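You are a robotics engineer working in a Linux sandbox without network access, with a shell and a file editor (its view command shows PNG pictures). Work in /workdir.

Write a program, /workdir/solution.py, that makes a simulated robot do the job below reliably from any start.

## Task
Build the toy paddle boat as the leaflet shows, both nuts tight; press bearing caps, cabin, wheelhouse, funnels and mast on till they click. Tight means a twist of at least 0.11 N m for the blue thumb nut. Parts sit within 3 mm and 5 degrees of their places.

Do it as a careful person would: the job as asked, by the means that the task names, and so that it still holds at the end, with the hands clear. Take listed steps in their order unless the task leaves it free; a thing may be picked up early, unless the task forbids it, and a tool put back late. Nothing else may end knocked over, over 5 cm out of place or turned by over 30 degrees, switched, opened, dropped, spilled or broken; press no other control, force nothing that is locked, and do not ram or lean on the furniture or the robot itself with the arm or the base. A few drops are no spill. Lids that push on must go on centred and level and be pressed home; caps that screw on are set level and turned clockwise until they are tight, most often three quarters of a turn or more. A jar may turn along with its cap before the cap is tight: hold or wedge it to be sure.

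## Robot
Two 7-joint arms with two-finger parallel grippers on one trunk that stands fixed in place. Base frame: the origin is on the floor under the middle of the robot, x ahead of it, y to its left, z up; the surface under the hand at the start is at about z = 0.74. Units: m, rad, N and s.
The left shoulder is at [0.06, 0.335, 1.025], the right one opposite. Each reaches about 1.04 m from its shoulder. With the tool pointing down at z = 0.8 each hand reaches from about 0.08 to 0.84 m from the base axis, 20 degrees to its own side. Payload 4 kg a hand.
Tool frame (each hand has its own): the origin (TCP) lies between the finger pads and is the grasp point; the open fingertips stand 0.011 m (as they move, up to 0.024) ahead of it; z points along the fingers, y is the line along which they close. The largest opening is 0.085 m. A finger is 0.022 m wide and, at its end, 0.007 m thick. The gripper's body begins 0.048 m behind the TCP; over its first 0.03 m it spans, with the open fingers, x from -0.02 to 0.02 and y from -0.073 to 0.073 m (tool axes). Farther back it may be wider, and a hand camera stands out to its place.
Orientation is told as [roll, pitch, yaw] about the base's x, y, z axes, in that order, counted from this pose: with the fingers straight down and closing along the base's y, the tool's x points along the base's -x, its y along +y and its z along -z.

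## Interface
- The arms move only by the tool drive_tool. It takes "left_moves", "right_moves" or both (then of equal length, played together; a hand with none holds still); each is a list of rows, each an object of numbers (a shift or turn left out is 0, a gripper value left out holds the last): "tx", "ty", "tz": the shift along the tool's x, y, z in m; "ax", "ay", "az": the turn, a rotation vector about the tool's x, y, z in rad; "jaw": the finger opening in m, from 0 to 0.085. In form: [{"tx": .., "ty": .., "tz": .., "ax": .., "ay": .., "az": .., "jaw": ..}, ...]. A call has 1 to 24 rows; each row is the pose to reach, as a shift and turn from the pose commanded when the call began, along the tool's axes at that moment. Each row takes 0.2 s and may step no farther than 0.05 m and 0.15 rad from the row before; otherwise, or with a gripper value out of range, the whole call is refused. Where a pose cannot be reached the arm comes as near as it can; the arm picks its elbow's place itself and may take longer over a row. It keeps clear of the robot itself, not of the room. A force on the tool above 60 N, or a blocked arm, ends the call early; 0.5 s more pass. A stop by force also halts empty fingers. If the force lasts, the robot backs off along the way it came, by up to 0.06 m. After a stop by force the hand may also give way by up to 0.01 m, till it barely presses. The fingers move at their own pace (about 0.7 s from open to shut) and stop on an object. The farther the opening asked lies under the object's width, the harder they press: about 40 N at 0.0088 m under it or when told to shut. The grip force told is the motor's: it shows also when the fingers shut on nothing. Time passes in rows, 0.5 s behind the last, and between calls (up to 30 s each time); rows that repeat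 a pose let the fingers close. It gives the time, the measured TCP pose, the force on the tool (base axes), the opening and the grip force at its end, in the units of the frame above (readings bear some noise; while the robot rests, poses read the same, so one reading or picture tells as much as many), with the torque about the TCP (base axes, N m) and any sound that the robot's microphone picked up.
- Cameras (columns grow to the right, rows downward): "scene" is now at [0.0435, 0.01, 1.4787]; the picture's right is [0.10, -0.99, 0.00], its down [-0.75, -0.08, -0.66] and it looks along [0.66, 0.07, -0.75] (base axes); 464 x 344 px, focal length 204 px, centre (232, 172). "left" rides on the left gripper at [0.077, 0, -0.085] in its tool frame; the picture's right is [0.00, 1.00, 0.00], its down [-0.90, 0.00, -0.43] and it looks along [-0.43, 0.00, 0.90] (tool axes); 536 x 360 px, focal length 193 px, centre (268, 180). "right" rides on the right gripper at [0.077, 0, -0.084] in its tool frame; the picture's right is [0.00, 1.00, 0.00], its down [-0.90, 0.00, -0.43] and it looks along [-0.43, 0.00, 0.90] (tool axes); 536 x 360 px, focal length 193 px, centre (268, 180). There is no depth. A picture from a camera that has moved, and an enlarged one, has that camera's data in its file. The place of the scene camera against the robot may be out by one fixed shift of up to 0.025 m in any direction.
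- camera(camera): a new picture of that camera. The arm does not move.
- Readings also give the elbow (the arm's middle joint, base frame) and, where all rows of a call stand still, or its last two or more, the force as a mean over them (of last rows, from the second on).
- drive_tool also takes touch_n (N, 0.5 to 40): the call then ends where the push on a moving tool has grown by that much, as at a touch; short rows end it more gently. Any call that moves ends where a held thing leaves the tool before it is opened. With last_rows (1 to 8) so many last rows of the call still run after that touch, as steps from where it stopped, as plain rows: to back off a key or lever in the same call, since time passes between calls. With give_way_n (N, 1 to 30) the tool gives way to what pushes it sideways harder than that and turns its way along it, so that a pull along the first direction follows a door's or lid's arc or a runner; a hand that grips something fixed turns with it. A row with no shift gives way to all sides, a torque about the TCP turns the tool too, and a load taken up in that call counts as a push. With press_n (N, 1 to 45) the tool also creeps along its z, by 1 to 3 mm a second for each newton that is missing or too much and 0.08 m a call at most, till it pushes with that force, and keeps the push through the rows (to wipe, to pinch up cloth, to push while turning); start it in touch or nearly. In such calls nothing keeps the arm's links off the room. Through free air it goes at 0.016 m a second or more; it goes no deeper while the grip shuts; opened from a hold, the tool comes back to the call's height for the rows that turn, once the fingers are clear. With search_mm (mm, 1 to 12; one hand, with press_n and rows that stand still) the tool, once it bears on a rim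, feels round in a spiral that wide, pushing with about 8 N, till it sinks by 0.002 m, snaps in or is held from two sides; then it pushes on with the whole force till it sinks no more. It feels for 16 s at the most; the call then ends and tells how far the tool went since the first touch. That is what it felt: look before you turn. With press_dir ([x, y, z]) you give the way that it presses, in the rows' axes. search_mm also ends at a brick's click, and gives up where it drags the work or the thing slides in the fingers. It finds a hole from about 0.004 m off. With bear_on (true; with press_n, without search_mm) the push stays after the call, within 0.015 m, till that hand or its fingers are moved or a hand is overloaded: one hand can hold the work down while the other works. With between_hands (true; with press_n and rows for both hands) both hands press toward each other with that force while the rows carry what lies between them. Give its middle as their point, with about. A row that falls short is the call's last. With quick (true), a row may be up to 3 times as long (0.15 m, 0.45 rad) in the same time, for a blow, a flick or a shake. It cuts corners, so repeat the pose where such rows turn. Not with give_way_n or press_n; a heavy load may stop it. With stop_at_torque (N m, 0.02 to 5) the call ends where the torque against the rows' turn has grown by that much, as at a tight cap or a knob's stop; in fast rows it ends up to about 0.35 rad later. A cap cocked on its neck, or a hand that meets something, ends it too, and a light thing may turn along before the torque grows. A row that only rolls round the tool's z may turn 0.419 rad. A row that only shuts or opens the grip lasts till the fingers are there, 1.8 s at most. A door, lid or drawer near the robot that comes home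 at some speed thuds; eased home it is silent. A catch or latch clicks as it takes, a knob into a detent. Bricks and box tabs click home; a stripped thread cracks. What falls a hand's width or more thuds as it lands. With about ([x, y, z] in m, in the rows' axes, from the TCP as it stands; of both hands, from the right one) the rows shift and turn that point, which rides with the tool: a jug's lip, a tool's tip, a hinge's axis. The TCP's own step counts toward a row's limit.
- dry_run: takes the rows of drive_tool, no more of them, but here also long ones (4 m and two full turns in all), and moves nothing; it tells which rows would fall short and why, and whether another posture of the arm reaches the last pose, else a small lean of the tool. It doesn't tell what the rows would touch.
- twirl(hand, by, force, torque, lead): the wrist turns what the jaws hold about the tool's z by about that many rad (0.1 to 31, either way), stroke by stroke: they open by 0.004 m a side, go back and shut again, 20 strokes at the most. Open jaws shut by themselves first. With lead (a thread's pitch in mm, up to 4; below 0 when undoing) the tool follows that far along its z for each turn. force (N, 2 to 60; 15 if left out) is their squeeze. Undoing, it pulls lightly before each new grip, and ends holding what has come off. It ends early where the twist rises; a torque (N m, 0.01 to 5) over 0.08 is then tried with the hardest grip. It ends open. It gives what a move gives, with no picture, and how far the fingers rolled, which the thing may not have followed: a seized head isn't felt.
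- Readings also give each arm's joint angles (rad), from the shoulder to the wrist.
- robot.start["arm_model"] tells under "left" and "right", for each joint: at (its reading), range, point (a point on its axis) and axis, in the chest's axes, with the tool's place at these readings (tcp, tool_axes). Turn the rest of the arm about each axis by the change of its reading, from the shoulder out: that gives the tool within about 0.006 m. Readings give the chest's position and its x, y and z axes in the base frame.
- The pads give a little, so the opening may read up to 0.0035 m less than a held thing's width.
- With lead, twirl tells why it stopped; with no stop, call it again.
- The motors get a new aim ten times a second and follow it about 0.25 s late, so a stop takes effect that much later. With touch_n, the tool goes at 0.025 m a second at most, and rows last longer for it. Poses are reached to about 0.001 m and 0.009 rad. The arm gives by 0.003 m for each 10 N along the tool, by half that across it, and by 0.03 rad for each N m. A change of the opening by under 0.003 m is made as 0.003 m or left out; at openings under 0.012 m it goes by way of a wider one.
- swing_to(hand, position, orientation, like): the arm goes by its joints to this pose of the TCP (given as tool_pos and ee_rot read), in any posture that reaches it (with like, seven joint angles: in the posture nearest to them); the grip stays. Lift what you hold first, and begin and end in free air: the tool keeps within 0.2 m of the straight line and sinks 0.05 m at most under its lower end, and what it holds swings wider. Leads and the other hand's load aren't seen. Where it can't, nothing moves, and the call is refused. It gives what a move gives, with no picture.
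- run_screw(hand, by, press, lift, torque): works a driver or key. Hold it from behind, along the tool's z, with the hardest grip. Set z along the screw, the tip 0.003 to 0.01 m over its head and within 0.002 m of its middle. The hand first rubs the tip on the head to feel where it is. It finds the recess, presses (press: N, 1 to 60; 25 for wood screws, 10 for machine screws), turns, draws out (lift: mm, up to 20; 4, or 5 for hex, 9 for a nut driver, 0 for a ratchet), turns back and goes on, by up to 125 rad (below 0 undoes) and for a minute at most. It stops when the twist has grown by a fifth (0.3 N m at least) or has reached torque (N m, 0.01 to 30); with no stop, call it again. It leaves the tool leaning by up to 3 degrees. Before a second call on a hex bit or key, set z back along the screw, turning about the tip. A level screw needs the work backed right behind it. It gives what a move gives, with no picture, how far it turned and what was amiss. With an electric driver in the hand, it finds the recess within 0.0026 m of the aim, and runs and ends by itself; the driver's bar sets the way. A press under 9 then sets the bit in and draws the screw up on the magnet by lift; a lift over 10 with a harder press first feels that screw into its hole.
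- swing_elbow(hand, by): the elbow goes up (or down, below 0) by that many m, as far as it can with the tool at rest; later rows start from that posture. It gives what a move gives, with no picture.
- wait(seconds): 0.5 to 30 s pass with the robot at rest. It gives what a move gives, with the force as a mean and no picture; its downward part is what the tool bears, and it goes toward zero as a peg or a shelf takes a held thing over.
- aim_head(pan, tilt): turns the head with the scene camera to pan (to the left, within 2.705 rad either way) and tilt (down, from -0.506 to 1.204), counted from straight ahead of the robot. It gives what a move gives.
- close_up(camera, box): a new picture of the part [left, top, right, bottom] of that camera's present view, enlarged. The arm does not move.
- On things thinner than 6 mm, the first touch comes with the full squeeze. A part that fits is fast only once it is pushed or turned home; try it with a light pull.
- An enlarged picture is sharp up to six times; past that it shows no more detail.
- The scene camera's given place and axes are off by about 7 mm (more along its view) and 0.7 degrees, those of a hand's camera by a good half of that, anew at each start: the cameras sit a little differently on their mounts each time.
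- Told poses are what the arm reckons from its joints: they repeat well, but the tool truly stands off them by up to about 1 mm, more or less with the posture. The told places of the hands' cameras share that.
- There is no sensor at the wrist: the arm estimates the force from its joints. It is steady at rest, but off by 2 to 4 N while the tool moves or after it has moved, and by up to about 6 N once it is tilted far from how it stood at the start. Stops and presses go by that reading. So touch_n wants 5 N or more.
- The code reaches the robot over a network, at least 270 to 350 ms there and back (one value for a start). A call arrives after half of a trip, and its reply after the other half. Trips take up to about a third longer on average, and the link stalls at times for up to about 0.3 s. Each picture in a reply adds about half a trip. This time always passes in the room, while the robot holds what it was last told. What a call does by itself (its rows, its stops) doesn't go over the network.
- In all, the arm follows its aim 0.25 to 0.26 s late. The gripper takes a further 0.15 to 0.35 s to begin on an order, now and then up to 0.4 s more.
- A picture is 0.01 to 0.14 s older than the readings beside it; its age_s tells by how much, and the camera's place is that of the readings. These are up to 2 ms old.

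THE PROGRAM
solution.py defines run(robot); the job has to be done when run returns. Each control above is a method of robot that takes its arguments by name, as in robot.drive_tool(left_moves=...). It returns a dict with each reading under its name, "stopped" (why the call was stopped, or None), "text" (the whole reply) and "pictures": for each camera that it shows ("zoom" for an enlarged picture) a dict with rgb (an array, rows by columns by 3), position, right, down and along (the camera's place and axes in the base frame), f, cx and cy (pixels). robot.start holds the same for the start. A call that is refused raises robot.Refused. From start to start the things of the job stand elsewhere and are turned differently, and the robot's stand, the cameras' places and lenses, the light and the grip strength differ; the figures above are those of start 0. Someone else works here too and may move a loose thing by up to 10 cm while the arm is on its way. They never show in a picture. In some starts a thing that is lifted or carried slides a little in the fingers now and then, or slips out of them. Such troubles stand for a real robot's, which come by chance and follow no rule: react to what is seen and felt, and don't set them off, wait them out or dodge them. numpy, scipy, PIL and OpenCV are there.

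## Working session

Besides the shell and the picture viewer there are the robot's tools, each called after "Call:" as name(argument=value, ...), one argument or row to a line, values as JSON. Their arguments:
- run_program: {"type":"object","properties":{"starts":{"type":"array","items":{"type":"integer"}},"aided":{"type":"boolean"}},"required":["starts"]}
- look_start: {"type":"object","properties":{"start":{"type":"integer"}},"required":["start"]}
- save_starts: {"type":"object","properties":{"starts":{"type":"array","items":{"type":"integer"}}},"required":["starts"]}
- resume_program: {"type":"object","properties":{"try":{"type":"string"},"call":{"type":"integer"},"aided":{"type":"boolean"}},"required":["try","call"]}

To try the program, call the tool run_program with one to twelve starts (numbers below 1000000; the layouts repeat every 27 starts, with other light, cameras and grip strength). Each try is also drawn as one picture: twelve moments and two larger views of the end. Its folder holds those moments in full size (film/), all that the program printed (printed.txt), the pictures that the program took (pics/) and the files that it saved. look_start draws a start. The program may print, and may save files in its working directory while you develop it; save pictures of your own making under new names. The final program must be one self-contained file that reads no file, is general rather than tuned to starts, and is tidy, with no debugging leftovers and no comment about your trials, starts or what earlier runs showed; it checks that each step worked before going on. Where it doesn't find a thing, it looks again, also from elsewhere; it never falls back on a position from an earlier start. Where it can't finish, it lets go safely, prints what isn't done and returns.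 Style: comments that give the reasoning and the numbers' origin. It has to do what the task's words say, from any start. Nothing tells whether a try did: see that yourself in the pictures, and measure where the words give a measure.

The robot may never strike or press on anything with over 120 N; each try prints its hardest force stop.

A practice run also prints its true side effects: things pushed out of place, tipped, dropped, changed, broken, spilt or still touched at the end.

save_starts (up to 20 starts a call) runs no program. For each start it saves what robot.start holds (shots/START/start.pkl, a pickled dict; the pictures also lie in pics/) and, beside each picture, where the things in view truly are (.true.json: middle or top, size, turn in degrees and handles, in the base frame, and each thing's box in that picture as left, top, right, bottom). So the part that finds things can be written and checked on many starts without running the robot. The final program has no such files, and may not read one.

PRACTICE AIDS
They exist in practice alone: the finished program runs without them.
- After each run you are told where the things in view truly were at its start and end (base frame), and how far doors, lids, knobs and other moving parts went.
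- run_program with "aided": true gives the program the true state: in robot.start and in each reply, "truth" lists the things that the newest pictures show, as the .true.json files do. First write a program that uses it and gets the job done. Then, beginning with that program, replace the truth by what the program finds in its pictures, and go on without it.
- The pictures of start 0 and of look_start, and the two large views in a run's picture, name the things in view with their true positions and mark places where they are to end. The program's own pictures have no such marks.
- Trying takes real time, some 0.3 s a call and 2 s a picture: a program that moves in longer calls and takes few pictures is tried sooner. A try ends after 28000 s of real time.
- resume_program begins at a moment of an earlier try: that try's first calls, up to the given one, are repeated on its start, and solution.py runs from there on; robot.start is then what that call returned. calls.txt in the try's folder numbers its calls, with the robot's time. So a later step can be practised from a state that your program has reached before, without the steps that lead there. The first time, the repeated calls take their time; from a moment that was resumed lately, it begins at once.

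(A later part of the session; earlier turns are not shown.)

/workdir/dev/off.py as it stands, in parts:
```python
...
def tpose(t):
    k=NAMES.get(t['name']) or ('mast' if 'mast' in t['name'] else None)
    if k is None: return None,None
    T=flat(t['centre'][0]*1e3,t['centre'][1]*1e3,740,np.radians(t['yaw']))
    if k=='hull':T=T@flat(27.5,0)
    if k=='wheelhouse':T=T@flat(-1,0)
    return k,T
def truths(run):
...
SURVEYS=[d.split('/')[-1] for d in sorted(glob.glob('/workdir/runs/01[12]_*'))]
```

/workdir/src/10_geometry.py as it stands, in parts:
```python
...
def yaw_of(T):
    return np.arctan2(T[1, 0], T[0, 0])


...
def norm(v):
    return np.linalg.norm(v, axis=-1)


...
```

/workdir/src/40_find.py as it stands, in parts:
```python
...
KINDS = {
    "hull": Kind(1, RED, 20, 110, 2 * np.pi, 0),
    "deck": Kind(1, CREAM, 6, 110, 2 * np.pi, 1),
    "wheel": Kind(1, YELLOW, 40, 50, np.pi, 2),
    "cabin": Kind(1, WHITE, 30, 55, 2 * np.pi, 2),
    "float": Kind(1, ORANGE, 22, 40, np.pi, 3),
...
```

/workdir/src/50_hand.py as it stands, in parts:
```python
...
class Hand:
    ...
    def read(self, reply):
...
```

```bash
cd /workdir && cat src/50_hand.py src/60_plan.py
```

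```text
# ---------------------------------------------------------------- hands

class Trouble(Exception):
    """A step did not work out."""


def tool_pose(at, yaw, tilt=0.0):
    """A tool pointing down with its camera towards yaw; tilt swings the fingers that way too."""
    return flat(*at, yaw) @ pose(turn=(0, -tilt, 0)) @ pose(turn=(np.pi, 0, 0))


class Hand:
    """One arm with its gripper and camera. Every move starts from the measured pose."""
    LEAN = 0.15

    def __init__(self, robot, side):
        self.robot, self.side = robot, side
        self.sign = 1 if side == "left" else -1
        model = robot.start["arm_model"][side]
        joints = np.array(model["point"]) * 1000 + np.array(robot.start["chest position"]) * 1000
        self.shoulder = joints[1]
        self.span = norm(joints[3] - joints[1]) + norm(joints[5] - joints[3])
        self.wrist_back = 1000 * norm(np.subtract(model["point"][5], model["tcp"]))
        self.roll_sign = np.sign(np.dot(model["axis"][6], np.array(model["tool_axes"])[:, 2]))
        self.read(robot.start)
        told = robot.start["pictures"][side]
        camera = pose(np.array(told["position"]) * 1000)
        camera[:3, :3] = Rotation.from_matrix(np.array([told[k] for k in ("right", "down", "along")]).T).as_matrix()
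        self.mount = inv(self.T) @ camera
        self.lens = {k: told[k] for k in ("f", "cx", "cy")}
        self.frame = np.array(told["rgb"].shape[1::-1])
        self.table_tint = None      # the table's colour as this camera sees it
        self.load = None            # the part in the fingers

    def read(self, reply):
        side = self.side
        self.T = pose(np.array(reply[side + "_tool_pos"]) * 1000)
        self.T[:3, :3] = Rotation.from_euler("xyz", reply[side + "_ee_rot"]).as_matrix() @ np.diag([-1, 1, -1])
        self.aim = self.T
        self.force = np.array(reply[side + "_contact_force"])
        self.torque = np.array(reply[side + "_torque"])
        self.width = reply[side + "_width"] * 1000
        self.squeeze = reply[side + "_grasp_force"]
        self.joints = np.array(reply[side + "_joint angles"])
        self.stopped, self.text = reply["stopped"], reply["text"]
        self.sound = str(reply.get("heard", ""))

    @property
    def at(self):
        return self.T[:3, 3]

    def spare_reach(self, T):
        """How much farther the arm could stretch with the tool at T."""
        return self.span - norm(T[:3, 3] - self.wrist_back * T[:3, 2] - self.shoulder)

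    def drive(self, poses, jaw=None, **options):
        """One drive_tool call through these poses."""
        rows = []
        for T in poses:
            step = inv(self.aim) @ T
            values = np.r_[step[:3, 3] / 1000, turn_of(step)]
            rows.append(dict(zip(("tx", "ty", "tz", "ax", "ay", "az"), values.tolist())))
            if jaw is not None:
                rows[-1]["jaw"] = float(np.clip(jaw, 0, 85)) / 1000
        self.read(self.robot.drive_tool(**{self.side + "_moves": rows}, **options))
        # Rows count from the commanded pose, which isn't told. The tool lands within some 0.4 mm
        # of it, so after a plain move the last row tells more about it than the reading does.
        miss = inv(poses[-1]) @ self.T
        if not self.stopped and "press_n" not in options and norm(miss[:3, 3]) < 1.8 and norm(turn_of(miss)) < 0.012:
            self.aim = poses[-1] @ pose(0.4 * miss[:3, 3], 0.4 * turn_of(miss))

    def line(self, T, step):
        """Poses along the straight way to T, step (mm) and at most 0.14 rad apart.

        The wrist rolls whichever way round keeps its last joint off the stop.
        """
        way = inv(self.aim) @ T
        quat = Rotation.from_matrix(way[:3, :3]).as_quat()
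        roll = wrap(2 * np.arctan2(quat[2], quat[3]))
        lean = turn_of(way @ pose(turn=(0, 0, -roll)))
        if abs(self.joints[6] + self.roll_sign * roll) > np.pi and abs(roll) > 0.5:
            roll -= 2 * np.pi * np.sign(roll)
        count = int(np.ceil(max(norm(way[:3, 3]) / step, np.hypot(roll, norm(lean)) / 0.14, 1)))
        return [self.aim @ pose(way[:3, 3] * s, lean * s) @ pose(turn=(0, 0, roll * s))
                for s in np.arange(1, count + 1) / count]

    def move(self, T, jaw=None, step=40.0, **options):
        """Go straight to T; raises Trouble if the tool does not get there."""
        for _ in range(8):
            poses = self.line(T, step)
            self.drive(poses[:20] + [T] * (len(poses) <= 20), jaw, **options)
            if self.stopped:
                raise Trouble(f"the {self.side} hand was stopped: {self.stopped}")
            if norm(self.at - T[:3, 3]) < 2.5 and norm(turn_of(inv(self.T) @ T)) < 0.02:
                return
        raise Trouble(f"the {self.side} hand can't reach {np.round(T[:3, 3])}")

    def set_jaw(self, width):
        aim = self.aim
        self.drive([aim] * 3, width)
        self.aim = aim

    def press(self, force, rows=6, **options):
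        """Push down with this force; True if something clicked.

        An outstretched arm that is pushed straight down slides outwards, so the push leans in.
        """
        way = unit(-UP - self.LEAN * unit((self.at - self.shoulder) * (1, 1, 0)))
        self.drive([self.aim] * rows, press_n=force, press_dir=(way @ self.aim[:3, :3]).tolist(), **options)
        return "snap" in self.sound or "click" in self.sound

    def look(self, points=None, most=6.0):
        """A picture; with points, the largest close-up that holds them all."""
        if points is None:
            data = self.robot.camera(camera=self.side)["pictures"][self.side]
        else:
            q = apply(inv(self.T @ self.mount), points)
            pixels = q[:, :2] / np.maximum(q[:, 2:], 1.0) * self.lens["f"] + [self.lens["cx"], self.lens["cy"]]
            low, high = np.clip(pixels.min(0), 0, self.frame), np.clip(pixels.max(0), 0, self.frame)
            size = self.frame * np.clip(((high - low + 8) / self.frame).max(), 1 / most, 0.98)
            corner = np.clip((low + high - size) / 2, 0, self.frame - size)
            box = np.rint(np.r_[corner, corner + size]).astype(int).tolist()
            data = self.robot.close_up(camera=self.side, box=box)["pictures"]["zoom"]
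        return Picture(data, self.T @ self.mount, self.T, self.width, self.table_tint)

    def calibrate(self):
        """Find where the camera really sits by looking at the hand's own finger pads.

        The told mount is several millimetres off; the pads, wide open and nearly shut, give it
        to about 0.1 mm at the fingertips, which is where it matters.
        """
        pads = pads_shape(self.width)
        wide = self.look(apply(self.T, pads.edges[:, :3]), most=2.0)
        coarse = hunt(pads, self.T, wide, grid((14, 1.4), (14, 1.4), (14, 1.4)), blockers=[], step=1.4)[1]
        guess = Guess(self.T, [6, 6, 6, 0.012, 0.012, 0.012])
        step = align([(pads, wide, [])], guess, coarse, capture=1.5)[0]
        self.mount = inv(guess.moved(step)) @ self.T @ self.mount
        views = []
        for width, sides in ((85, (-1, 1)), (25, (0,))):
            self.set_jaw(width)
            pads = pads_shape(self.width)
            for side in sides:
                points = pads.edges[pads.edges[:, 1] * side >= 0, :3]
                picture = self.look(apply(self.T, points))
                picture.camera, picture.eye = self.mount, self.mount[:3, 3]     # work in the tool frame
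                views.append((pads, picture, []))
        guess = Guess(np.eye(4), [2, 2, 2, 0.012, 0.012, 0.012])
        step, _, support = align(views, guess, guess.T, capture=0.8)
        self.mount = inv(guess.moved(step)) @ self.mount
        return support


# ---------------------------------------------------------------- choosing a grip

# width: between the pads; turns: headings of the tool against the part (0 and pi close across
# it); x, height: the point of the part that is held; low: how far over the part's underside the
# fingertips end; ahead: offsets of the pads towards the camera
Grip = namedtuple("Grip", "width turns x height low ahead", defaults=[(0.0,)])
ROUND, ACROSS, ALONG = tuple(np.arange(24) * np.pi / 12), (0.0, np.pi), (np.pi / 2, -np.pi / 2)
GRIPS = {
    "weight": [Grip(24.0, ROUND, 0, 15, 9)],                        # over the 6 mm pocket
    "float": [Grip(35.7, ACROSS, 0, 20, 12), Grip(41.8, ALONG, 0, 21, 15)],
    "wheel": [Grip(48.4, ACROSS, 0, 47, 41)],                       # by the rims, over the arms' pegs
    "cap": [Grip(29.8, ALONG, 0, 7, 2.5, (-4.5, 4.5))],             # off-centre, to miss the wheel
    "deck": [Grip(61.9, ALONG, BLOCK_X, 9, 4.8), Grip(45.9, ACROSS, BLOCK_X + 8, 9, 4.8)],
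    "nut": [Grip(21.4, ROUND, 0, 8, 3)],
    "purple sailor": [Grip(17.4, ROUND, 0, 8, 3)],
    "green sailor": [Grip(17.4, ROUND, 0, 8, 3)],
    "ring": [Grip(34.0, ROUND, 0, 5, 1.7)],
    "cabin": [Grip(51.9, ACROSS, 0, 22, 12), Grip(67.9, ALONG, 0, 27, 21)],
    "wheelhouse": [Grip(37.9, ACROSS, 0, 26, 17), Grip(31.9, ALONG, 1, 26, 17)],    # by its roof
    "funnel": [Grip(20.8, ROUND, 0, 34, 27)],                       # by its band
    "mast": [Grip(18.2, ROUND, 0, 5, 1.7)],
}
TILTS = (0.0, 0.15, 0.3, 0.45, 0.6)
Plan = namedtuple("Plan", "cost hand grip opening take put")    # take, put: the tool against the part


def grip_pose(grip, turn, tilt, ahead):
    """The tool's pose in the part's frame."""
    # The pad's lowest point is on its 4.8 mm corner, 6.2 mm off its middle line.
    tips = 4.8 + (grip.height - grip.low - 4.8 - 6.2 * abs(np.sin(tilt))) / np.cos(tilt)
    T = tool_pose((grip.x + ahead * np.cos(turn), ahead * np.sin(turn), grip.height), turn, tilt)
    return T @ pose((0, 0, tips - tip_ahead(grip.width)))


def clearance(T, width, points, most=10.0):
    """The gap between the hand at T and the nearest of these points."""
    q = apply(inv(T), points)
    boxes = gripper_boxes(width)
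    q = q[((q > boxes[:, 0].min(0) - most) & (q < boxes[:, 1].max(0) + most)).all(1)].astype(np.float32)
    for low, high in boxes.astype(np.float32):
        most = norm(np.maximum(np.maximum(low - q, q - high), 0)).min(initial=most)
    return most


def strain(hand, T):
    """How awkward a pose is for an arm; infinite if it is out of its range."""
    spare = min(hand.spare_reach(T), hand.spare_reach(shifted(T, (0, 0, 70))))
    outward = T[:3, 3] - hand.shoulder
    # The last joint has its stop where the camera faces the shoulder.
    roll = abs(wrap(yaw_of(T) - np.arctan2(outward[1], outward[0])))
    if spare < 8 or roll > 2.4:
        return np.inf
    return max(0, 60 - spare) / 12 + roll ** 2 / 2


def stance_cost(hand, T, width, points, leaflet):
    """What speaks against coming straight down to T with the jaws this far open."""
    cost = strain(hand, T)
    if np.isfinite(cost):
        tips = apply(T, [(x, 0, tip_ahead(width) - 1.5) for x in (-9, 9)])[:, 2].min() - 1.5
        points = points[points[:, 2] > tips - 1.0]
        gap = min(clearance(shifted(T, (0, 0, up)), width, points) for up in (0, 20))
        gap = min([gap] + [clearance(shifted(T, (0, 0, up)), width, leaflet, 20) - 8 for up in (0, 70)])
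        cost += np.inf if gap < 1.0 else 12 / gap
    return cost


def plan_move(hands, thing, goal, table, tilts=TILTS):
    """The easiest way for one hand to take a thing and set it at the goal pose, or None."""
    others = np.vstack([t.points for t in table.things if t is not thing])
    ends = [(T, others[norm(others[:, :2] - T[:2, 3]) < 170]) for T in (thing.T, goal)]
    leaflet, period = table.leaflet.points, KINDS[thing.kind].period
    best = Plan(np.inf, *[None] * 5)
    for tilt, hand, grip in product(tilts, hands, GRIPS[thing.kind]):
        for ahead, (room, penalty) in product(grip.ahead, ((12, 0), (6, 3))):
            base = 6 * tilt + penalty + 0.5 * GRIPS[thing.kind].index(grip)
            if base >= best.cost:
                continue
            holds = [grip_pose(grip, turn, tilt, ahead) for turn in grip.turns]
            take, put = (np.array([stance_cost(hand, T @ hold, grip.width + extra, points, leaflet) for hold in holds])
                         for (T, points), extra in zip(ends, (room, 5)))
            # A part that looks the same when turned may be put down turned.
            costs = take[:, None] + put + (np.where(np.eye(len(holds)), 0, np.inf) if period > np.pi else 0)
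            i, j = np.unravel_index(costs.argmin(), costs.shape)
            if base + costs[i, j] < best.cost:
                best = Plan(base + costs[i, j], hand, grip, grip.width + room, holds[i], holds[j])
    return best if best.hand else None
```

```bash
cd /workdir && cat src/70_build.py dev/harness.py tools/mk.sh tools/res.sh tools/shots.py
```

```text
# ---------------------------------------------------------------- building

# The leaflet's steps: the part, the part it goes on, its place in that one's frame, how far it
# slides over its peg or into its pocket, and how it is fastened.
Step = namedtuple("Step", "kind on place travel fit")
STEPS = [
    Step("weight", "hull", flat(4.6, 22, FLOOR), 6, "set"),
    Step("weight", "hull", flat(4.6, -22, FLOOR), 6, "set"),
    Step("float", "hull", flat(-45.5, 0, FLOOR), 7, "set"),
    Step("wheel", "hull", flat(AXLE_X, 0, 31 - 26.6), 10, "set"),
    Step("cap", "hull", flat(AXLE_X, ARM_Y, 37.8), 5.5, "click"),
    Step("cap", "hull", flat(AXLE_X, -ARM_Y, 37.8), 5.5, "click"),
    Step("deck", "hull", flat(0, 0, RIM), 16, "set"),
    Step("nut", "hull", flat(STUDS[0], 0, RIM + DECK_TOP), 13, "screw"),
    Step("nut", "hull", flat(STUDS[1], 0, RIM + DECK_TOP), 13, "screw"),
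    Step("purple sailor", "deck", flat(15.5, 31, DECK_TOP), 8, "set"),
    Step("green sailor", "deck", flat(15.5, -31, DECK_TOP), 8, "set"),
    Step("ring", "deck", flat(72.7, 0, DECK_TOP), 10.5, "set"),
    Step("cabin", "deck", flat(BLOCK_X, 0, DECK_TOP), 10, "click"),
    Step("wheelhouse", "cabin", flat(17, 0, 33), 8, "click"),
    Step("funnel", "cabin", flat(-21.2, 14.1, 33), 9.5, "click"),
    Step("funnel", "cabin", flat(-21.2, -14.1, 33), 9.5, "click"),
    Step("mast", "wheelhouse", flat(-3, 0, 27), 8, "click"),
]


class Builder:
    def __init__(self, robot):
        self.robot = robot
        self.hands = [Hand(robot, "left"), Hand(robot, "right")]
        self.table = None
        self.fitted = [("hull", np.eye(4))]     # kind and place in the boat's frame

    # ------------------------------------------------------------ looking round

    def get_ready(self):
        """Calibrate both cameras and find the leaflet, the hull and the deck."""
        views = []
        for hand in self.hands:
            hand.move(tool_pose((700, 260 * hand.sign, 1030), 0, 0.55), jaw=85)
            if hand.calibrate() < 0.7:
                raise Trouble(f"the {hand.side} camera doesn't show its fingers")
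            hand.set_jaw(85)
            views.append(hand.look())
        self.table = Table(find_leaflet(views))
        for hand, view in zip(self.hands, views):
            self.table.update(view, ("hull", "deck"))
            hand.table_tint = view.table_tint
            self.park(hand)

    def park(self, hand):
        self.travel(hand, tool_pose((520, 430 * hand.sign, 1010), 0, 0.1))

    def missing(self, kinds):
        return [kind for kind in kinds if len(self.table.of_kind(kind)) < self.table.left[kind]]

    def survey(self, kinds=KINDS):
        """Look the table over, strip by strip, till these kinds have all been found."""
        left, right = self.hands
        for hand, y, strips in ((left, 330, (370,)), (left, 120, (130,)), (right, -90, (-280, -60)),
                                (right, -330, (-280, -60)), (left, 400, (130, 480)), (left, 100, (370,))):
            if not self.missing(kinds):
                break
            self.use(hand)
            self.travel(hand, tool_pose((600, y, 1110), 0, 0.28), jaw=85)
            for strip, x in product(strips, (625, 835)):
                self.table.update(hand.look([(x - 125, strip - 190, TABLE_Z), (x + 125, strip + 190, TABLE_Z)]))

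    @property
    def boat(self):
        if self.missing(["hull"]):
            raise Trouble("the hull is not to be seen")
        return self.table.of_kind("hull")[0]

    def place_of(self, kind):
        """Where a fitted part belongs, in the boat's frame."""
        return next(T for name, T in self.fitted if name == kind)

    def goal(self, step):
        return self.boat.T @ self.place_of(step.on) @ step.place

    # ------------------------------------------------------------ moving

    def use(self, hand):
        """Get the other hand out of this one's way."""
        other = self.hands[hand.sign > 0]
        if other.at[1] * other.sign < 420 or other.at[0] > 540:
            self.park(other)

    def travel(self, hand, T, jaw=None):
        """Go up, over whatever stands on the way, and down to T."""
        start = hand.T
        points = np.vstack([t.points for t in self.table.things] + [[0, 0, TABLE_Z]])
        way = T[:2, 3] - start[:2, 3]
        along = np.clip((points[:, :2] - start[:2, 3]) @ way / max(way @ way, 1), 0, 1)
        passed = points[norm(points[:, :2] - start[:2, 3] - np.outer(along, way)) < 125]
        hang = 27.0
        if hand.load:
            hang = max(hang, *(-(hand.load.shape.cloud @ (R @ hand.load.T)[2, :3]).min() - (R @ hand.load.T)[2, 3]
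                               + R[2, 3] for R in (start, T)))
        level = passed[:, 2].max(initial=TABLE_Z) + hang + 14
        if start[2, 3] < level - 3:
            hand.move(shifted(start, (0, 0, level - start[2, 3])))
        over = shifted(T, (0, 0, max(0, level - T[2, 3])))
        leaflet = self.table.leaflet.points
        if min(clearance(P, 85, leaflet, 20) for P in hand.line(over, 30)) < 8:
            back = lambda P: shifted(P, (min(0, 640 - P[0, 3]), 0, 0))
            hand.move(back(hand.T))
            hand.move(back(over))
        hand.move(over, jaw)
        if over[2, 3] > T[2, 3] + 1:
            hand.move(T)

    def creep(self, hand, T, force, step=1.5):
        """Ease straight to T; True if something stopped the tool before."""
        poses = hand.line(T, step)
        while poses:
            hand.drive(poses[:22] + [T] * (len(poses) <= 22), touch_n=force)
            if hand.stopped:
                return True
            poses = poses[22:]
        return False

    # ------------------------------------------------------------ taking a part

    def inspect(self, hand, thing):
        """Look round a thing from close by, for it or its neighbours may have been moved."""
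        around = thing.at + grid((110, 110), (110, 110))
        self.table.update(hand.look(around))
        if thing not in self.table.things:
            return False
        picture = hand.look(thing.points)
        blockers = self.table.blockers(picture, thing.at, [t for t in self.table.things if t is not thing])
        period = KINDS[thing.kind].period
        seen = []
        for turn in (0, np.pi) if thing.kind in ("cabin", "wheelhouse") else (0,):
            T = settle(thing.shape, period, thing.T @ flat(0, 0, 0, turn), picture, blockers, 4)
            _, pixels, normals = picture.edges(thing.shape, T, blockers)
            strength, offsets = picture.profiles(pixels, normals, 3)
            faint = (strength * (np.abs(offsets) < 1.5)).max(1)
            seen.append(((faint / (faint + 2)).mean(), T))
        note("inspect", thing.kind, [(round(float(s), 3), T[:3, 3] - thing.at, yaw_of(T)) for s, T in seen])
        thing.T = max(seen, key=lambda s: s[0])[1]
        return True

    def take(self, plan, thing):
        hand = plan.hand
        T = thing.T @ plan.take
        top = max(t.points[:, 2].max() for t in self.table.things if t is thing or norm(t.at - thing.at) < 60)
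        above = max(top + 5 - thing.at[2] - plan.grip.low, 5)
        hand.move(shifted(T, (0, 0, above)), plan.opening)
        if self.creep(hand, T, 7, step=4):
            raise Trouble(f"the fingers met something on their way down to the {thing.kind}")
        hand.set_jaw(max(plan.grip.width - 11, 0))
        if not -4.5 < hand.width - plan.grip.width < 2 or hand.squeeze < 8:
            raise Trouble(f"the fingers did not close on the {thing.kind}")
        self.table.things.remove(thing)
        # The jaws centre the part and square it; the table still tells its height.
        held = inv(hand.T) @ thing.T
        held[1, 3] = inv(plan.take)[1, 3]
        hand.load = Thing(thing.kind, thing.shape, held)
        self.measure_load(hand, hand.look(self.near_fingers(hand)), (1.0, 0.4, 0.15, 0.004, 0.004, 0.015))

    def near_fingers(self, hand, room=6):
        points = apply(hand.T, hand.load.points)
        return np.vstack([points + (room, room, room), points - (room, room, room)])

    def measure_load(self, hand, picture, spread):
        """Fit the held part's pose; the spread is along the heading, the jaws and the vertical."""
        load = hand.load
        if not KINDS[load.kind].period:
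            spread = spread[:5] + (1e-4,)
        guess = Guess(hand.T @ load.T, spread, flat(0, 0, 0, yaw_of(hand.T))[:3, :3])
        better = refine(load.shape, guess, picture)
        note("load", load.kind, round(better.support, 2), (better.at - guess.at) @ flat(0, 0, 0, yaw_of(hand.T))[:3, :3],
             turn_of(better.T @ inv(guess.T)) * 1000, np.sqrt(np.diag(better.cov))[:3])
        trace(picture, load.shape, better.T, None)
        load.T = inv(hand.T) @ better.T
        return better.support

    # ------------------------------------------------------------ fitting a part

    def aim(self, hand, step, turn):
        """From over the boat, the tool pose that puts the held part in its place."""
        boat, load = self.boat, hand.load
        body = lambda: Shape().add(load.shape, hand.T @ load.T, solids_only=True)
        wide = hand.look(boat.points)
        blockers = [wide.hand, body()]
        T = settle(boat.shape, 2 * np.pi, boat.T, wide, blockers, 8)
        whole = refine(boat.shape, Guess(T, (2, 2, 0.3, 0.002, 0.002, 0.02)), wide, blockers)
        note("boat", round(whole.support, 2), whole.at, yaw_of(whole.T), whole.at - boat.at, turn_of(whole.T)[:2] * 1000)
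        trace(wide, boat.shape, whole.T, blockers)
        boat.T = flat(*whole.at[:2], TABLE_Z, yaw_of(whole.T))
        place = self.place_of(step.on)
        seat = apply(whole.T @ place @ step.place, grid((16, 16), (16, 16)))
        close = hand.look(np.vstack([self.near_fingers(hand), seat]))
        self.measure_load(hand, close, (0.3, 0.15, 0.5, 0.004, 0.004, 0.004))
        rest = Shape()
        for kind, P in self.fitted:
            if kind != step.on:
                rest.add(SHAPES[kind], whole.T @ P, solids_only=True)
        blockers = [close.hand, body(), rest]
        base = refine(SHAPES[step.on], Guess(whole.T @ place, (0.6, 0.6, 0.15, 0.001, 0.001, 0.004)), close, blockers)
        note("base", round(base.support, 2), base.at - (whole.T @ place)[:3, 3], turn_of(base.T @ inv(whole.T @ place)) * 1000)
        trace(close, SHAPES[step.on], base.T, blockers)
        return base.T @ step.place @ turn @ inv(load.T)

    def bring(self, step):
        """Take the step's part and hold it just over its place; gives the tool's seated pose."""
        for _ in range(4):
            self.survey([step.kind])
            plans = [(plan_move(self.hands, t, self.goal(step), self.table, (0.0,) if step.fit == "screw" else TILTS), t)
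                     for t in self.table.of_kind(step.kind)]
            plans = [p for p in plans if p[0]]
            if not plans:
                raise Trouble(f"no hand can bring the {step.kind}")
            plan, thing = min(plans, key=lambda p: p[0].cost)
            hand, before = plan.hand, thing.T
            note("plan", step.kind, hand.side, round(plan.cost, 1), plan.grip.width, plan.opening, "tilt", norm(plan.take[:2, 2]),
                 "yaw", yaw_of(thing.T @ plan.take), yaw_of(self.goal(step) @ plan.put))
            self.use(hand)
            self.travel(hand, shifted(thing.T @ plan.take, (0, 0, 70)), jaw=max(plan.opening, 60))
            if self.inspect(hand, thing) and abs(wrap(yaw_of(thing.T) - yaw_of(before))) < 0.2:
                break
        self.take(plan, thing)
        turn = plan.put @ inv(plan.take)
        over = 22 + step.travel
        view = shifted(self.goal(step) @ plan.put, (0, 0, over))
        if step.kind == "deck":
            view = shifted(view, -90 * unit(view[:3, 0] * (1, 1, 0)))
        self.travel(hand, view)
        seated = self.aim(hand, step, turn)
        if step.kind == "deck":
            hand.move(shifted(seated, (0, 0, over)))
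        hand.move(shifted(seated, (0, 0, step.travel + 3)))
        note("off", hand.at - seated[:3, 3], turn_of(hand.T @ inv(seated)) * 1000)
        return hand, plan, seated

    def let_go(self, hand, width):
        hand.set_jaw(width + 5)
        hand.load = None
        hand.move(shifted(hand.T, (0, 0, 45)))

    def note_fitted(self, step):
        self.fitted.append((step.kind, self.place_of(step.on) @ step.place))
        self.table.left[step.kind] -= 1
        whole = Shape()
        for kind, T in self.fitted:
            whole.add(SHAPES[kind], T)
        self.boat.shape = self.table.shapes["hull"] = whole

    def hold_bow(self, hand):
        """Bear down inside the bow: the stern's arms overhang, and a push on them tips the hull."""
        boat = self.boat
        points, leaflet = boat.points, self.table.leaflet.points
        stances = [boat.T @ grip_pose(Grip(0, None, 68, FLOOR + 5, FLOOR), turn, tilt, 0)
                   for turn in ROUND for tilt in TILTS[:3]]
        T = min(stances, key=lambda T: stance_cost(hand, T, 0, points, leaflet) + 6 * norm(T[:2, 2]))
        self.travel(hand, shifted(T, (0, 0, 70)), jaw=0)
        hand.move(shifted(T, (0, 0, 5)))
        self.creep(hand, shifted(T, (0, 0, -3)), 5)
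        hand.press(18, bear_on=True)


# ======== development harness (not in the final program) ========
import pickle, time, traceback
np.set_printoptions(precision=2, suppress=True, linewidth=220)
SHOTS = []
def log(*a):
    with open('log.txt', 'a') as f: print(*a, file=f)
class Spy:
    def __init__(s, robot):
        s._r = robot; s.start = robot.start; s.Refused = robot.Refused; s.n = 0; s.truth = robot.start.get('truth'); s.calls=[]
    def __getattr__(s, name):
        def call(**kw):
            r = getattr(s._r, name)(**kw); s.n += 1
            if r.get('truth'): s.truth = r['truth']
            s.calls.append((name,kw,{k:v for k,v in r.items() if k!='pictures'}))
            if name not in ('camera', 'close_up'):
                side = kw.get('hand') or ('right' if 'right_moves' in kw else 'left')
                extra = [l for l in r['text'].split('\n') if not l.startswith(('left_', 'right_', 'chest', 'head', 'time_s', 'left joints', 'right joints'))]
                opts = {k: v for k, v in kw.items() if not k.endswith('_moves') and k not in('hand','press_dir')}
                rows = kw.get(side + '_moves')
                if rows: opts['n'] = len(rows); opts['d'] = [round(rows[-1].get(k, 0) * 1000, 1) for k in ('tx', 'ty', 'tz', 'az')]; opts['jaw'] = rows[-1].get('jaw')
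                log('  #%d' % (s.n+BASE), side[0], name[:5], *['%s=%s'%kv for kv in opts.items() if kv[1] is not None], '->', np.array(r[side + '_tool_pos']) * 1000, 'F', r[side + '_contact_force'], 'Tz', r[side + '_torque'][2], 'w', round(r[side + '_width'] * 1000, 1), r[side + '_grasp_force'], (r['stopped'] or '')[:60], [e[:300] for e in extra if not e.startswith('stopped in')] or '')
            return r
        return call
_look = Hand.look
def look(self, *a, **k):
    p = _look(self, *a, **k)
    SHOTS.append(dict(rgb=p.rgb.astype('u1'), f=p.f, cx=p.centre[0] + .5, cy=p.centre[1] + .5, camera=p.camera, tool=p.tool, width=p.width, hand=self.side, tag='#%d' % self.robot.n, truth=self.robot.truth))
    log('  #%d picture %d zoom %.1f' % (self.robot.n, len(SHOTS) - 1, p.f / 193.4)); p.index = len(SHOTS) - 1
    return p
Hand.look = look
_run = run
def run(robot):
    spy = Spy(robot)
    try: _run(spy)
    except BaseException:
        log(traceback.format_exc()); print(traceback.format_exc()[-400:])
    finally:
        pickle.dump(SHOTS, open('shots.pkl', 'wb')); pickle.dump(spy.calls, open('calls.pkl', 'wb'))
def note(*a): log(*[round(float(x),3) if isinstance(x,(float,np.floating)) else x for x in a])
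def trace(p,shape,T,blockers):
    SHOTS[p.index].setdefault('marks',[]).append(p.edges(shape,T,blockers)[1].astype('f4'))
def save(b,name):
    "checkpoint for resume_program"
    st=dict(hands=[{k:v for k,v in vars(h).items() if k not in('robot','load')} for h in b.hands],fitted=b.fitted,left=b.table.left,leaflet=b.table.leaflet.T,
        things=[(t.kind,t.T,t.score) for t in b.table.things],loads=[h.load and (h.load.kind,h.load.T) for h in b.hands],extra=getattr(b,'extra',None),
        more={k:v for k,v in vars(b).items() if k not in('robot','hands','table','fitted','extra')})
    n=b.robot.n+BASE;pickle.dump(st,open('ck_%d.pkl'%n,'wb'));log('== checkpoint',name,'call',n)
def restore(robot):
    import base64
    st=pickle.loads(base64.b64decode(STATE));b=Builder.__new__(Builder);b.robot=robot;b.hands=[]
    for d,l in zip(st['hands'],st['loads']):
        h=Hand.__new__(Hand);vars(h).update(d);h.robot=robot;h.aim=d.get('aim',d['T']);h.load=l and Thing(l[0],SHAPES[l[0]],l[1]);b.hands.append(h)
    b.fitted=st['fitted'];b.table=Table(st['leaflet']);b.table.left=st['left'];b.extra=st['extra'];vars(b).update(st['more'])
    whole=Shape()
    for k,T in b.fitted: whole.add(SHAPES[k],T)
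    b.table.shapes['hull']=whole
    b.table.things=[Thing(k,b.table.shapes[k],T,s) for k,T,s in st['things']]
    return b
STATE=None;BASE=0
#!/bin/bash
# mk.sh [experiment.py]: development build of solution.py
cd /workdir; cat src/[0-9]*.py "$@" dev/harness.py > solution.py; python3 -m py_compile solution.py
#!/bin/bash
# res.sh RUN CALL exp.py : development build that resumes from a checkpoint
cd /workdir; cat src/[0-9]*.py $3 dev/harness.py > solution.py
echo "STATE='$(base64 -w0 runs/$1/ck_$2.pkl)';BASE=$2" >> solution.py; python3 -m py_compile solution.py
import sys,pickle,numpy as np,cv2
# usage: shots.py run cols scale idx...   (pictures are shown turned by 180 degrees)
S=pickle.load(open(f'/workdir/runs/{sys.argv[1]}/shots.pkl','rb'))
cols=int(sys.argv[2]);sc=float(sys.argv[3])
idx=[]
for a in sys.argv[4:]:
    if ':' in a: i,j=a.split(':');idx+=list(range(int(i),min(int(j),len(S))))
    else: idx.append(int(a))
ims=[]
for i in idx:
    im=np.zeros((360,536,3),np.uint8);x=S[i]['rgb'][:360,:536];im[:x.shape[0],:x.shape[1]]=x
    im=cv2.resize(im,None,fx=sc,fy=sc,interpolation=cv2.INTER_CUBIC if sc>1 else cv2.INTER_AREA)
    for m,c in zip(S[i].get('marks',[]),((0,255,0),(255,0,255),(0,255,255))):
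        for q in m: im[min(int((q[1]+.5)*sc),im.shape[0]-1),min(int((q[0]+.5)*sc),im.shape[1]-1)]=c
    cv2.putText(im,f"{i} {S[i]['tag']}",(4,16),0,0.55,(255,255,0),1);ims.append(im)
while len(ims)%cols: ims.append(ims[0]*0)
cv2.imwrite('/workdir/view/a.png',np.vstack([np.hstack(ims[i:i+cols]) for i in range(0,len(ims),cols)])[:,:,::-1])
print(len(S))
```

```bash
cd /workdir && cat dev/e6.py dev/e7.py dev/e8.py dev/off.py tools/nut.py; ls runs; ls runs/018_start2; tail -30 runs/018_start2/log.txt | cut -c1-260
```

```text
def run(robot):
    b=Builder(robot);b.get_ready();b.survey();save(b,'survey')
    for st in STEPS[:4]:
        hand,plan,seated=b.bring(st)
        b.creep(hand,shifted(seated,(0,0,-2.5)),5)
        note('depth',hand.at-seated[:3,3])
        b.let_go(hand,plan.grip.width);b.note_fitted(st)
        p=hand.look(apply(b.goal(st),SHAPES[st.kind].cloud*1.5));trace(p,b.boat.shape,b.boat.T,None)
        save(b,st.kind)
    hand,plan,seated=b.bring(STEPS[4]);b.extra=(seated,);save(b,'cap over')
def click(b,h,seated):
    b.creep(h,shifted(seated,(0,0,-2.5)),5);note('depth',h.at-seated[:3,3])
    if h.at[2]-seated[2,3]>3:
        h.press(10,search_mm=3);note('search',h.at-seated[:3,3])
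    if h.at[2]-seated[2,3]>3: raise Trouble('high')
    for f in (8,14,20,26,32,40):
        c=h.press(f);note('press',f,h.at-seated[:3,3])
        if c: break
    h.press(2)
def run(robot):
    b=restore(robot);h,r=b.hands;seated,=b.extra
    b.hold_bow(r)
    click(b,h,seated)
    b.let_go(h,30);b.note_fitted(STEPS[4])
    use=b.use;b.use=lambda h:None
    h,plan,seated=b.bring(STEPS[5]);click(b,h,seated);b.let_go(h,30);b.note_fitted(STEPS[5])
    del b.use
    r.move(shifted(r.T,(0,0,70)));save(b,'caps')
    st=STEPS[6]
    h,plan,seated=b.bring(st);b.creep(h,shifted(seated,(0,0,-2.5)),5);note('depth',h.at-seated[:3,3])
    if h.at[2]-seated[2,3]>3:
        h.press(10,search_mm=3);note('search',h.at-seated[:3,3])
    if h.at[2]-seated[2,3]>3: raise Trouble('high')
    b.let_go(h,plan.grip.width);b.note_fitted(st);save(b,'deck')
    h,plan,seated=b.bring(STEPS[7]);b.extra=(seated,);save(b,'nut over')
def hold(b,hand,x,z,tilt=0.45,yaw=None):
    T=tool_pose(apply(b.boat.T,(x,0,z)),yaw,tilt)@pose((0,0,-tip_ahead(0)-2))
    b.travel(hand,shifted(T,(0,0,50)),jaw=0);hand.move(shifted(T,(0,0,6)));b.creep(hand,shifted(T,(0,0,-4)),5);hand.press(22,bear_on=True)
def run(robot):
    b=restore(robot);l,h=b.hands;seated,=b.extra
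    b.creep(h,shifted(seated,(0,0,-2.5)),5);note('depth',h.at-seated[:3,3])
    h.drive([h.aim@pose(turn=(0,0,.2*i)) for i in (1,2,3,4,5,6,7,8,8)],press_n=5);h.press(2)
    T=tool_pose(apply(b.boat.T,(-92,26,41)),-0.9,0.6)@pose((0,0,-tip_ahead(0)-2))
    l.move(shifted(T,(-40,60,120)),jaw=0);l.move(shifted(T,(0,0,6)));b.creep(l,shifted(T,(0,0,-4)),5);l.press(22,bear_on=True)
    for k in range(3):
        h.read(robot.twirl(hand='right',by=31,force=15,torque=.15,lead=1));note('twirl',h.at-seated[:3,3],yaw_of(h.T),h.torque,h.stopped)
        h.look(apply(seated@h.load.T,grid((25,25),(25,25))))
        if h.at[2]-seated[2,3]<1:break
    b.extra=(seated,);save(b,'tight')
    for tq in (.15,.2,.3,.45):
        h.read(robot.twirl(hand='right',by=3,force=15,torque=tq,lead=1));note('twirl',h.at-seated[:3,3],yaw_of(h.T),h.torque,h.stopped)
        h.look(apply(seated@h.load.T,grid((25,25),(25,25))))
# offline helpers: load the sources and saved pictures
import glob,pickle,json,time,sys
for _f in sorted(glob.glob('/workdir/src/[0-9]*.py')): exec(compile(open(_f).read(),_f,'exec'))
np.set_printoptions(precision=2,suppress=True,linewidth=200)
NAMES={'red boat hull':'hull','steel ballast weight':'weight','orange float block':'float','yellow paddle wheel':'wheel','cream deck':'deck','green sailor':'green sailor','purple sailor':'purple sailor','orange life ring':'ring','black bearing cap':'cap','blue thumb nut':'nut','white cabin':'cabin','blue wheelhouse':'wheelhouse','red funnel':'funnel','yellow mast':'mast'}
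def pics(run):
    out=[]
    for s in pickle.load(open(f'/workdir/runs/{run}/shots.pkl','rb')):
        p=Picture(s,s['camera'],s['tool'],s['width']);p.side=s['hand'];p.truth=s['truth'];p.info=s;out.append(p)
    return out
def tpose(t):
    k=NAMES.get(t['name']) or ('mast' if 'mast' in t['name'] else None)
    if k is None: return None,None
    T=flat(t['centre'][0]*1e3,t['centre'][1]*1e3,740,np.radians(t['yaw']))
    if k=='hull':T=T@flat(27.5,0)
    if k=='wheelhouse':T=T@flat(-1,0)
    return k,T
def truths(run):
    out=[];other={}
    for n,kw,r in pickle.load(open(f'/workdir/runs/{run}/calls.pkl','rb')):
        for t in r.get('truth') or []:
            if 'centre' not in t: continue
            k,T=tpose(t)
            if k is None: other[t['name']]=t;continue
            if not any(k==a and norm(T[:3,3]-b[:3,3])<5 for a,b in out): out.append((k,T))
    return out,other
def draw(p,items,sc=2,col=(0,255,0)):
    im=cv2.resize(np.clip(p.rgb,0,255).astype('u1'),None,fx=sc,fy=sc,interpolation=cv2.INTER_CUBIC)
    for it in items:
        sh,T=it[:2]
        for q in p.edges(SHAPES[sh] if isinstance(sh,str) else sh,T)[1]:
            x,y=((q+.5)*sc).astype(int);im[y,x]=it[2] if len(it)>2 else col
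    return im
def show(ims,cols,name='a'):
    h=max(i.shape[0] for i in ims);w=max(i.shape[1] for i in ims)
    ims=[np.pad(i,((0,h-i.shape[0]),(0,w-i.shape[1]),(0,0))) for i in ims]
    while len(ims)%cols: ims.append(ims[0]*0)
    cv2.imwrite(f'/workdir/view/{name}.png',np.vstack([np.hstack(ims[i:i+cols]) for i in range(0,len(ims),cols)])[:,:,::-1])
SURVEYS=[d.split('/')[-1] for d in sorted(glob.glob('/workdir/runs/01[12]_*'))]
import pickle,sys
for n,kw,r in pickle.load(open(f'/workdir/runs/{sys.argv[1]}/calls.pkl','rb')):
    if n=='close_up':
        t=[t for t in r.get('truth') or [] if 'nut' in t['name'] and t['centre'][2]>.78];h=[t['yaw'] for t in r.get('truth') or [] if 'hull' in t['name'] or 'deck' in t['name']]
        print([(a['centre'],a['yaw']) for a in t],h[:1],end='; ')
002_start0
003_start0
003_start1
003_start2
003_start3
004_start0
005_start0
006_start0
007_start3
007_start3_cal.pkl
008_start3
009_start3
010_start3
011_start0
012_start1
012_start11
012_start13
012_start16
012_start17
012_start2
012_start4
012_start5
012_start7
012_start9
013_start2
014_start2
015_start2
016_start2
017_start2
018_start2
calls.pkl
calls.txt
ck_197.pkl
film
film.png
log.txt
pics
printed.txt
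shots.pkl
solution.py
  #185 r drive touch_n=5 n=14 d=[0.2, -0.1, 18.6, -0.0] -> [655.2   3.3 815.4] F [0.8, 0.7, 0.7] Tz 0.04 w 22.0 53.9 stopped in row 11 (right hand): the force on the tool change 
depth [ 0.03 -0.19  6.85]
  #186 r drive press_n=5 n=9 d=[0.0, 0.0, 0.0, 1600.0] -> [655.1   3.4 815.1] F [2.0, -0.6, 5.1] Tz -0.1 w 22.0 54.8  
  #187 r drive press_n=2 n=6 d=[0.0, 0.0, 0.0, 0.0] -> [656.3   3.1 815.1] F [1.9, -0.5, 0.5] Tz -0.07 w 22.0 54.7  
  #188 l drive n=9 d=[131.2, 235.6, 101.3, 852.8] jaw=0.0 -> [660.9 194.1 922.9] F [-0.4, -0.7, 1.7] Tz 0.22 w 0.0 45.4  
  #189 l drive n=5 d=[-5.4, 6.0, 134.7, -0.2] -> [700.9 134.6 808.7] F [0.2, -0.2, 3.1] Tz -0.13 w 0.0 44.9  
  #190 l drive touch_n=5 n=8 d=[-5.7, 0.1, 8.3, -0.2] -> [701.1 134.5 807.7] F [-0.5, 0.7, 4.8] Tz -0.01 w 0.0 45.3 stopped in row 5 (left hand): the force on the tool changed  
  #191 l drive press_n=22 bear_on=True n=6 d=[0.0, 0.0, 0.0, 0.0] -> [700.7 134.1 807.5] F [-4.1, 1.8, 22.9] Tz -0.15 w 0.0 45.7  
  #192 r twirl by=31 force=15 torque=0.15 lead=1 -> [657.2   4.1 812.9] F [0.1, 0.2, 0.4] Tz -0.17 w 32.5 0.0  ['fingers rolled: 14.661', 'strokes: 6']
twirl [2.03 0.61 4.35] -2.365 [-0.03 -0.02 -0.17] None
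  #9 picture 0 zoom 3.9
  #194 r twirl by=31 force=15 torque=0.15 lead=1 -> [657.5   3.5 811.1] F [0.6, -0.7, -0.5] Tz 0.04 w 32.5 0.0  ['fingers rolled: 15.708', 'strokes: 6']
twirl [2.33 0.01 2.55] -2.371 [-0.05 -0.03  0.04] None
  #11 picture 1 zoom 3.9
  #196 r twirl by=31 force=15 torque=0.15 lead=1 -> [657.5   2.9 810.4] F [1.9, -0.6, 0.1] Tz -0.14 w 32.5 0.0 the twist at the wrist rose to the torque asked for ['fingers rolled: 5.62', 'strokes: 4', 'stopped: the twist at the wrist rose to the torque asked 
twirl [ 2.33 -0.59  1.85] -1.069 [ 0.08  0.15 -0.14] the twist at the wrist rose to the torque asked for
  #13 picture 2 zoom 4.5
== checkpoint tight call 197
  #198 r twirl by=3 force=15 torque=0.15 lead=1 -> [656.7   2.9 811.1] F [0.3, -0.8, 0.9] Tz 0.02 w 32.5 0.1 the twist at the wrist rose to the torque asked for ['fingers rolled: 0.035', 'strokes: 2', 'stopped: the twist at the wrist rose to the torque asked f
twirl [ 1.53 -0.59  2.55] -1.104 [0.15 0.01 0.02] the twist at the wrist rose to the torque asked for
  #15 picture 3 zoom 4.5
  #200 r twirl by=3 force=15 torque=0.2 lead=1 -> [656.2   3.1 810.8] F [1.3, -0.3, -1.0] Tz -0.17 w 32.5 0.1 the twist at the wrist rose to the torque asked for ['fingers rolled: 0.035', 'strokes: 2', 'stopped: the twist at the wrist rose to the torque asked 
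twirl [ 1.03 -0.39  2.25] -1.149 [ 0.03  0.11 -0.17] the twist at the wrist rose to the torque asked for
  #17 picture 4 zoom 4.7
  #202 r twirl by=3 force=15 torque=0.3 lead=1 -> [656.3   2.3 809.6] F [-0.7, -0.3, -1.5] Tz -0.2 w 32.5 0.1 the twist at the wrist rose to the torque asked for ['fingers rolled: 0.017', 'strokes: 2', 'stopped: the twist at the wrist rose to the torque asked 
twirl [ 1.13 -1.19  1.05] -1.287 [ 0.   -0.33 -0.2 ] the twist at the wrist rose to the torque asked for
  #19 picture 5 zoom 5.2
  #204 r twirl by=3 force=15 torque=0.45 lead=1 -> [655.    2.1 809.3] F [2.1, -0.2, -0.3] Tz -0.1 w 32.5 0.1 the twist at the wrist rose to the torque asked for ['fingers rolled: 0.017', 'strokes: 2', 'stopped: the twist at the wrist rose to the torque asked 
twirl [-0.17 -1.39  0.75] -1.341 [-0.08  0.31 -0.1 ] the twist at the wrist rose to the torque asked for
  #21 picture 6 zoom 4.9
```

View /workdir/start0/pics/000_scene.png

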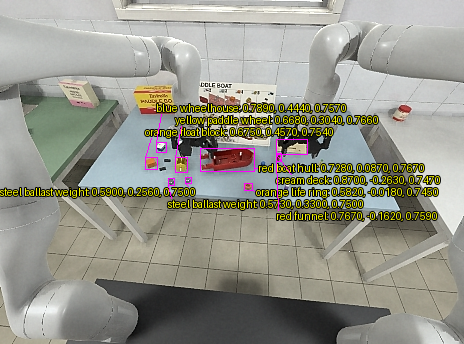

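```bash
cd /workdir && cat > dev/lay.py <<'E'
exec(open('/workdir/dev/off.py').read())
import os
def layout(s):
    out=[];other={}
    for f in glob.glob(f'/workdir/shots/{s}/pics/*.true.json'):
        d=json.load(open(f))
        d=d if isinstance(d,list) else d.get('things',d)
        for t in d:
            if 'centre' not in t: continue
            k,T=tpose(t)
            if k is None: other[t['name']]=t;continue
            if not any(k==a and norm(T[:3,3]-b[:3,3])<5 for a,b in out): out.append((k,T))
    return out,other
if __name__=='__main__':
  for run in SURVEYS:
    o,oth=truths(run)
    print(run,len(o),[(n,np.round(np.array(t['centre'])*1000).tolist(),t.get('yaw')) for n,t in oth.items() if 'leaf' in n])
    print('  ',' '.join('%s(%d,%d%s)'%(k[:6],T[0,3],T[1,3],',%d'%np.degrees(yaw_of(T)) if KINDS[k].period else '') for k,T in sorted(o,key=lambda a:a[0])))
E
python3 dev/lay.py
```

```text
011_start0 16 []
   cabin(798,317,-76) cap(649,393,-65) cap(704,387,-87) deck(870,-263,-92) float(675,457,-58) funnel(767,-162) green (626,-220) hull(735,60,-74) nut(723,-87) nut(689,-226) purple(586,-188) ring(582,-18) weight(590,256) weight(573,330) wheel(668,304,-80) wheelh(789,444,-106)
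012_start1 17 []
   cabin(856,288,-97) cap(670,272,-102) cap(698,407,-86) deck(799,-234,-101) float(631,367,-100) funnel(645,-280) funnel(681,-328) green (662,-143) hull(698,41,-114) nut(704,-125) nut(670,-184) purple(701,-273) ring(572,-30) weight(573,233) weight(579,319) wheel(741,287,-103) wheelh(778,395,-101)
012_start11 16 []
   cabin(856,241,-59) cap(584,363,-55) cap(855,401,-116) deck(809,-242,-92) float(707,461,-66) funnel(658,-174) green (590,-207) hull(685,32,-116) nut(701,-142) nut(711,-219) purple(711,-258) ring(593,-162) weight(607,241) weight(626,353) wheel(736,296,-98) wheelh(872,349,-97)
012_start13 16 []
   cabin(826,328,-91) cap(672,387,-89) cap(606,343,-57) deck(811,-238,-84) float(655,460,-100) funnel(721,-257) green (589,-216) hull(715,54,-97) nut(710,-124) nut(651,-212) purple(584,-260) ring(564,-137) weight(568,181) weight(614,284) wheel(727,282,-94) wheelh(795,441,-119)
012_start16 17 []
   cabin(813,294,-73) cap(652,377,-98) cap(772,409,-66) deck(885,-269,-56) float(594,411,-80) funnel(709,-264) funnel(654,-282) green (708,-204) hull(673,46,-105) nut(672,-154) nut(814,-70) purple(739,-134) ring(583,-158) weight(615,257) weight(613,340) wheel(719,311,-89) wheelh(699,436,-94)
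012_start17 16 []
   cabin(882,249,-95) cap(622,397,-59) cap(819,268,-105) deck(855,-232,-94) float(614,463,-98) funnel(697,-261) green (590,-192) hull(681,60,-118) nut(735,-87) nut(774,-204) purple(569,-271) ring(680,-141) weight(586,278) weight(617,332) wheel(748,312,-81) wheelh(716,439,-88)
012_start2 17 []
   cabin(796,266,-103) cap(663,424,-83) cap(713,357,-77) deck(799,-216,-104) float(583,412,-80) funnel(647,-278) funnel(737,-356) green (567,-202) hull(663,38,-103) nut(687,-139) nut(698,-181) purple(550,-276) ring(582,-151) weight(592,254) weight(643,347) wheel(676,274,-83) wheelh(836,415,-144)
012_start4 16 []
   cabin(845,285,-98) cap(665,391,-96) cap(762,432,-88) deck(803,-276,-87) float(699,464,-72) funnel(656,-283) green (608,-180) hull(735,51,-112) nut(709,-146) nut(694,-217) purple(568,-209) ring(642,-110) weight(581,218) weight(566,279) wheel(661,291,-57) wheelh(763,327,-81)
012_start5 17 []
   cabin(802,318,-48) cap(666,409,-88) cap(746,408,-75) deck(786,-208,-97) float(584,451,-96) funnel(673,-249) funnel(687,-346) green (553,-130) hull(711,63,-63) nut(657,-89) nut(678,-193) purple(679,-150) ring(633,-142) weight(563,276) weight(602,348) wheel(681,282,-99) wheelh(895,377,-72)
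012_start7 16 []
   cabin(794,300,-72) cap(722,434,-84) cap(644,336,-88) deck(819,-260,-87) float(615,441,-109) funnel(694,-248) green (697,-197) hull(747,32,-82) nut(605,-7) nut(585,-82) purple(610,-179) ring(637,-78) weight(561,220) weight(567,315) wheel(683,258,-76) wheelh(847,399,-74)
012_start9 16 []
   cabin(834,185,-75) cap(649,335,-77) cap(853,345,-112) deck(802,-213,-81) float(621,466,-52) funnel(656,-237) green (568,-203) hull(699,36,-78) nut(695,-125) nut(689,-171) purple(708,-280) ring(624,-159) weight(695,338) weight(564,258) wheel(770,283,-106) wheelh(790,384,-84)
```

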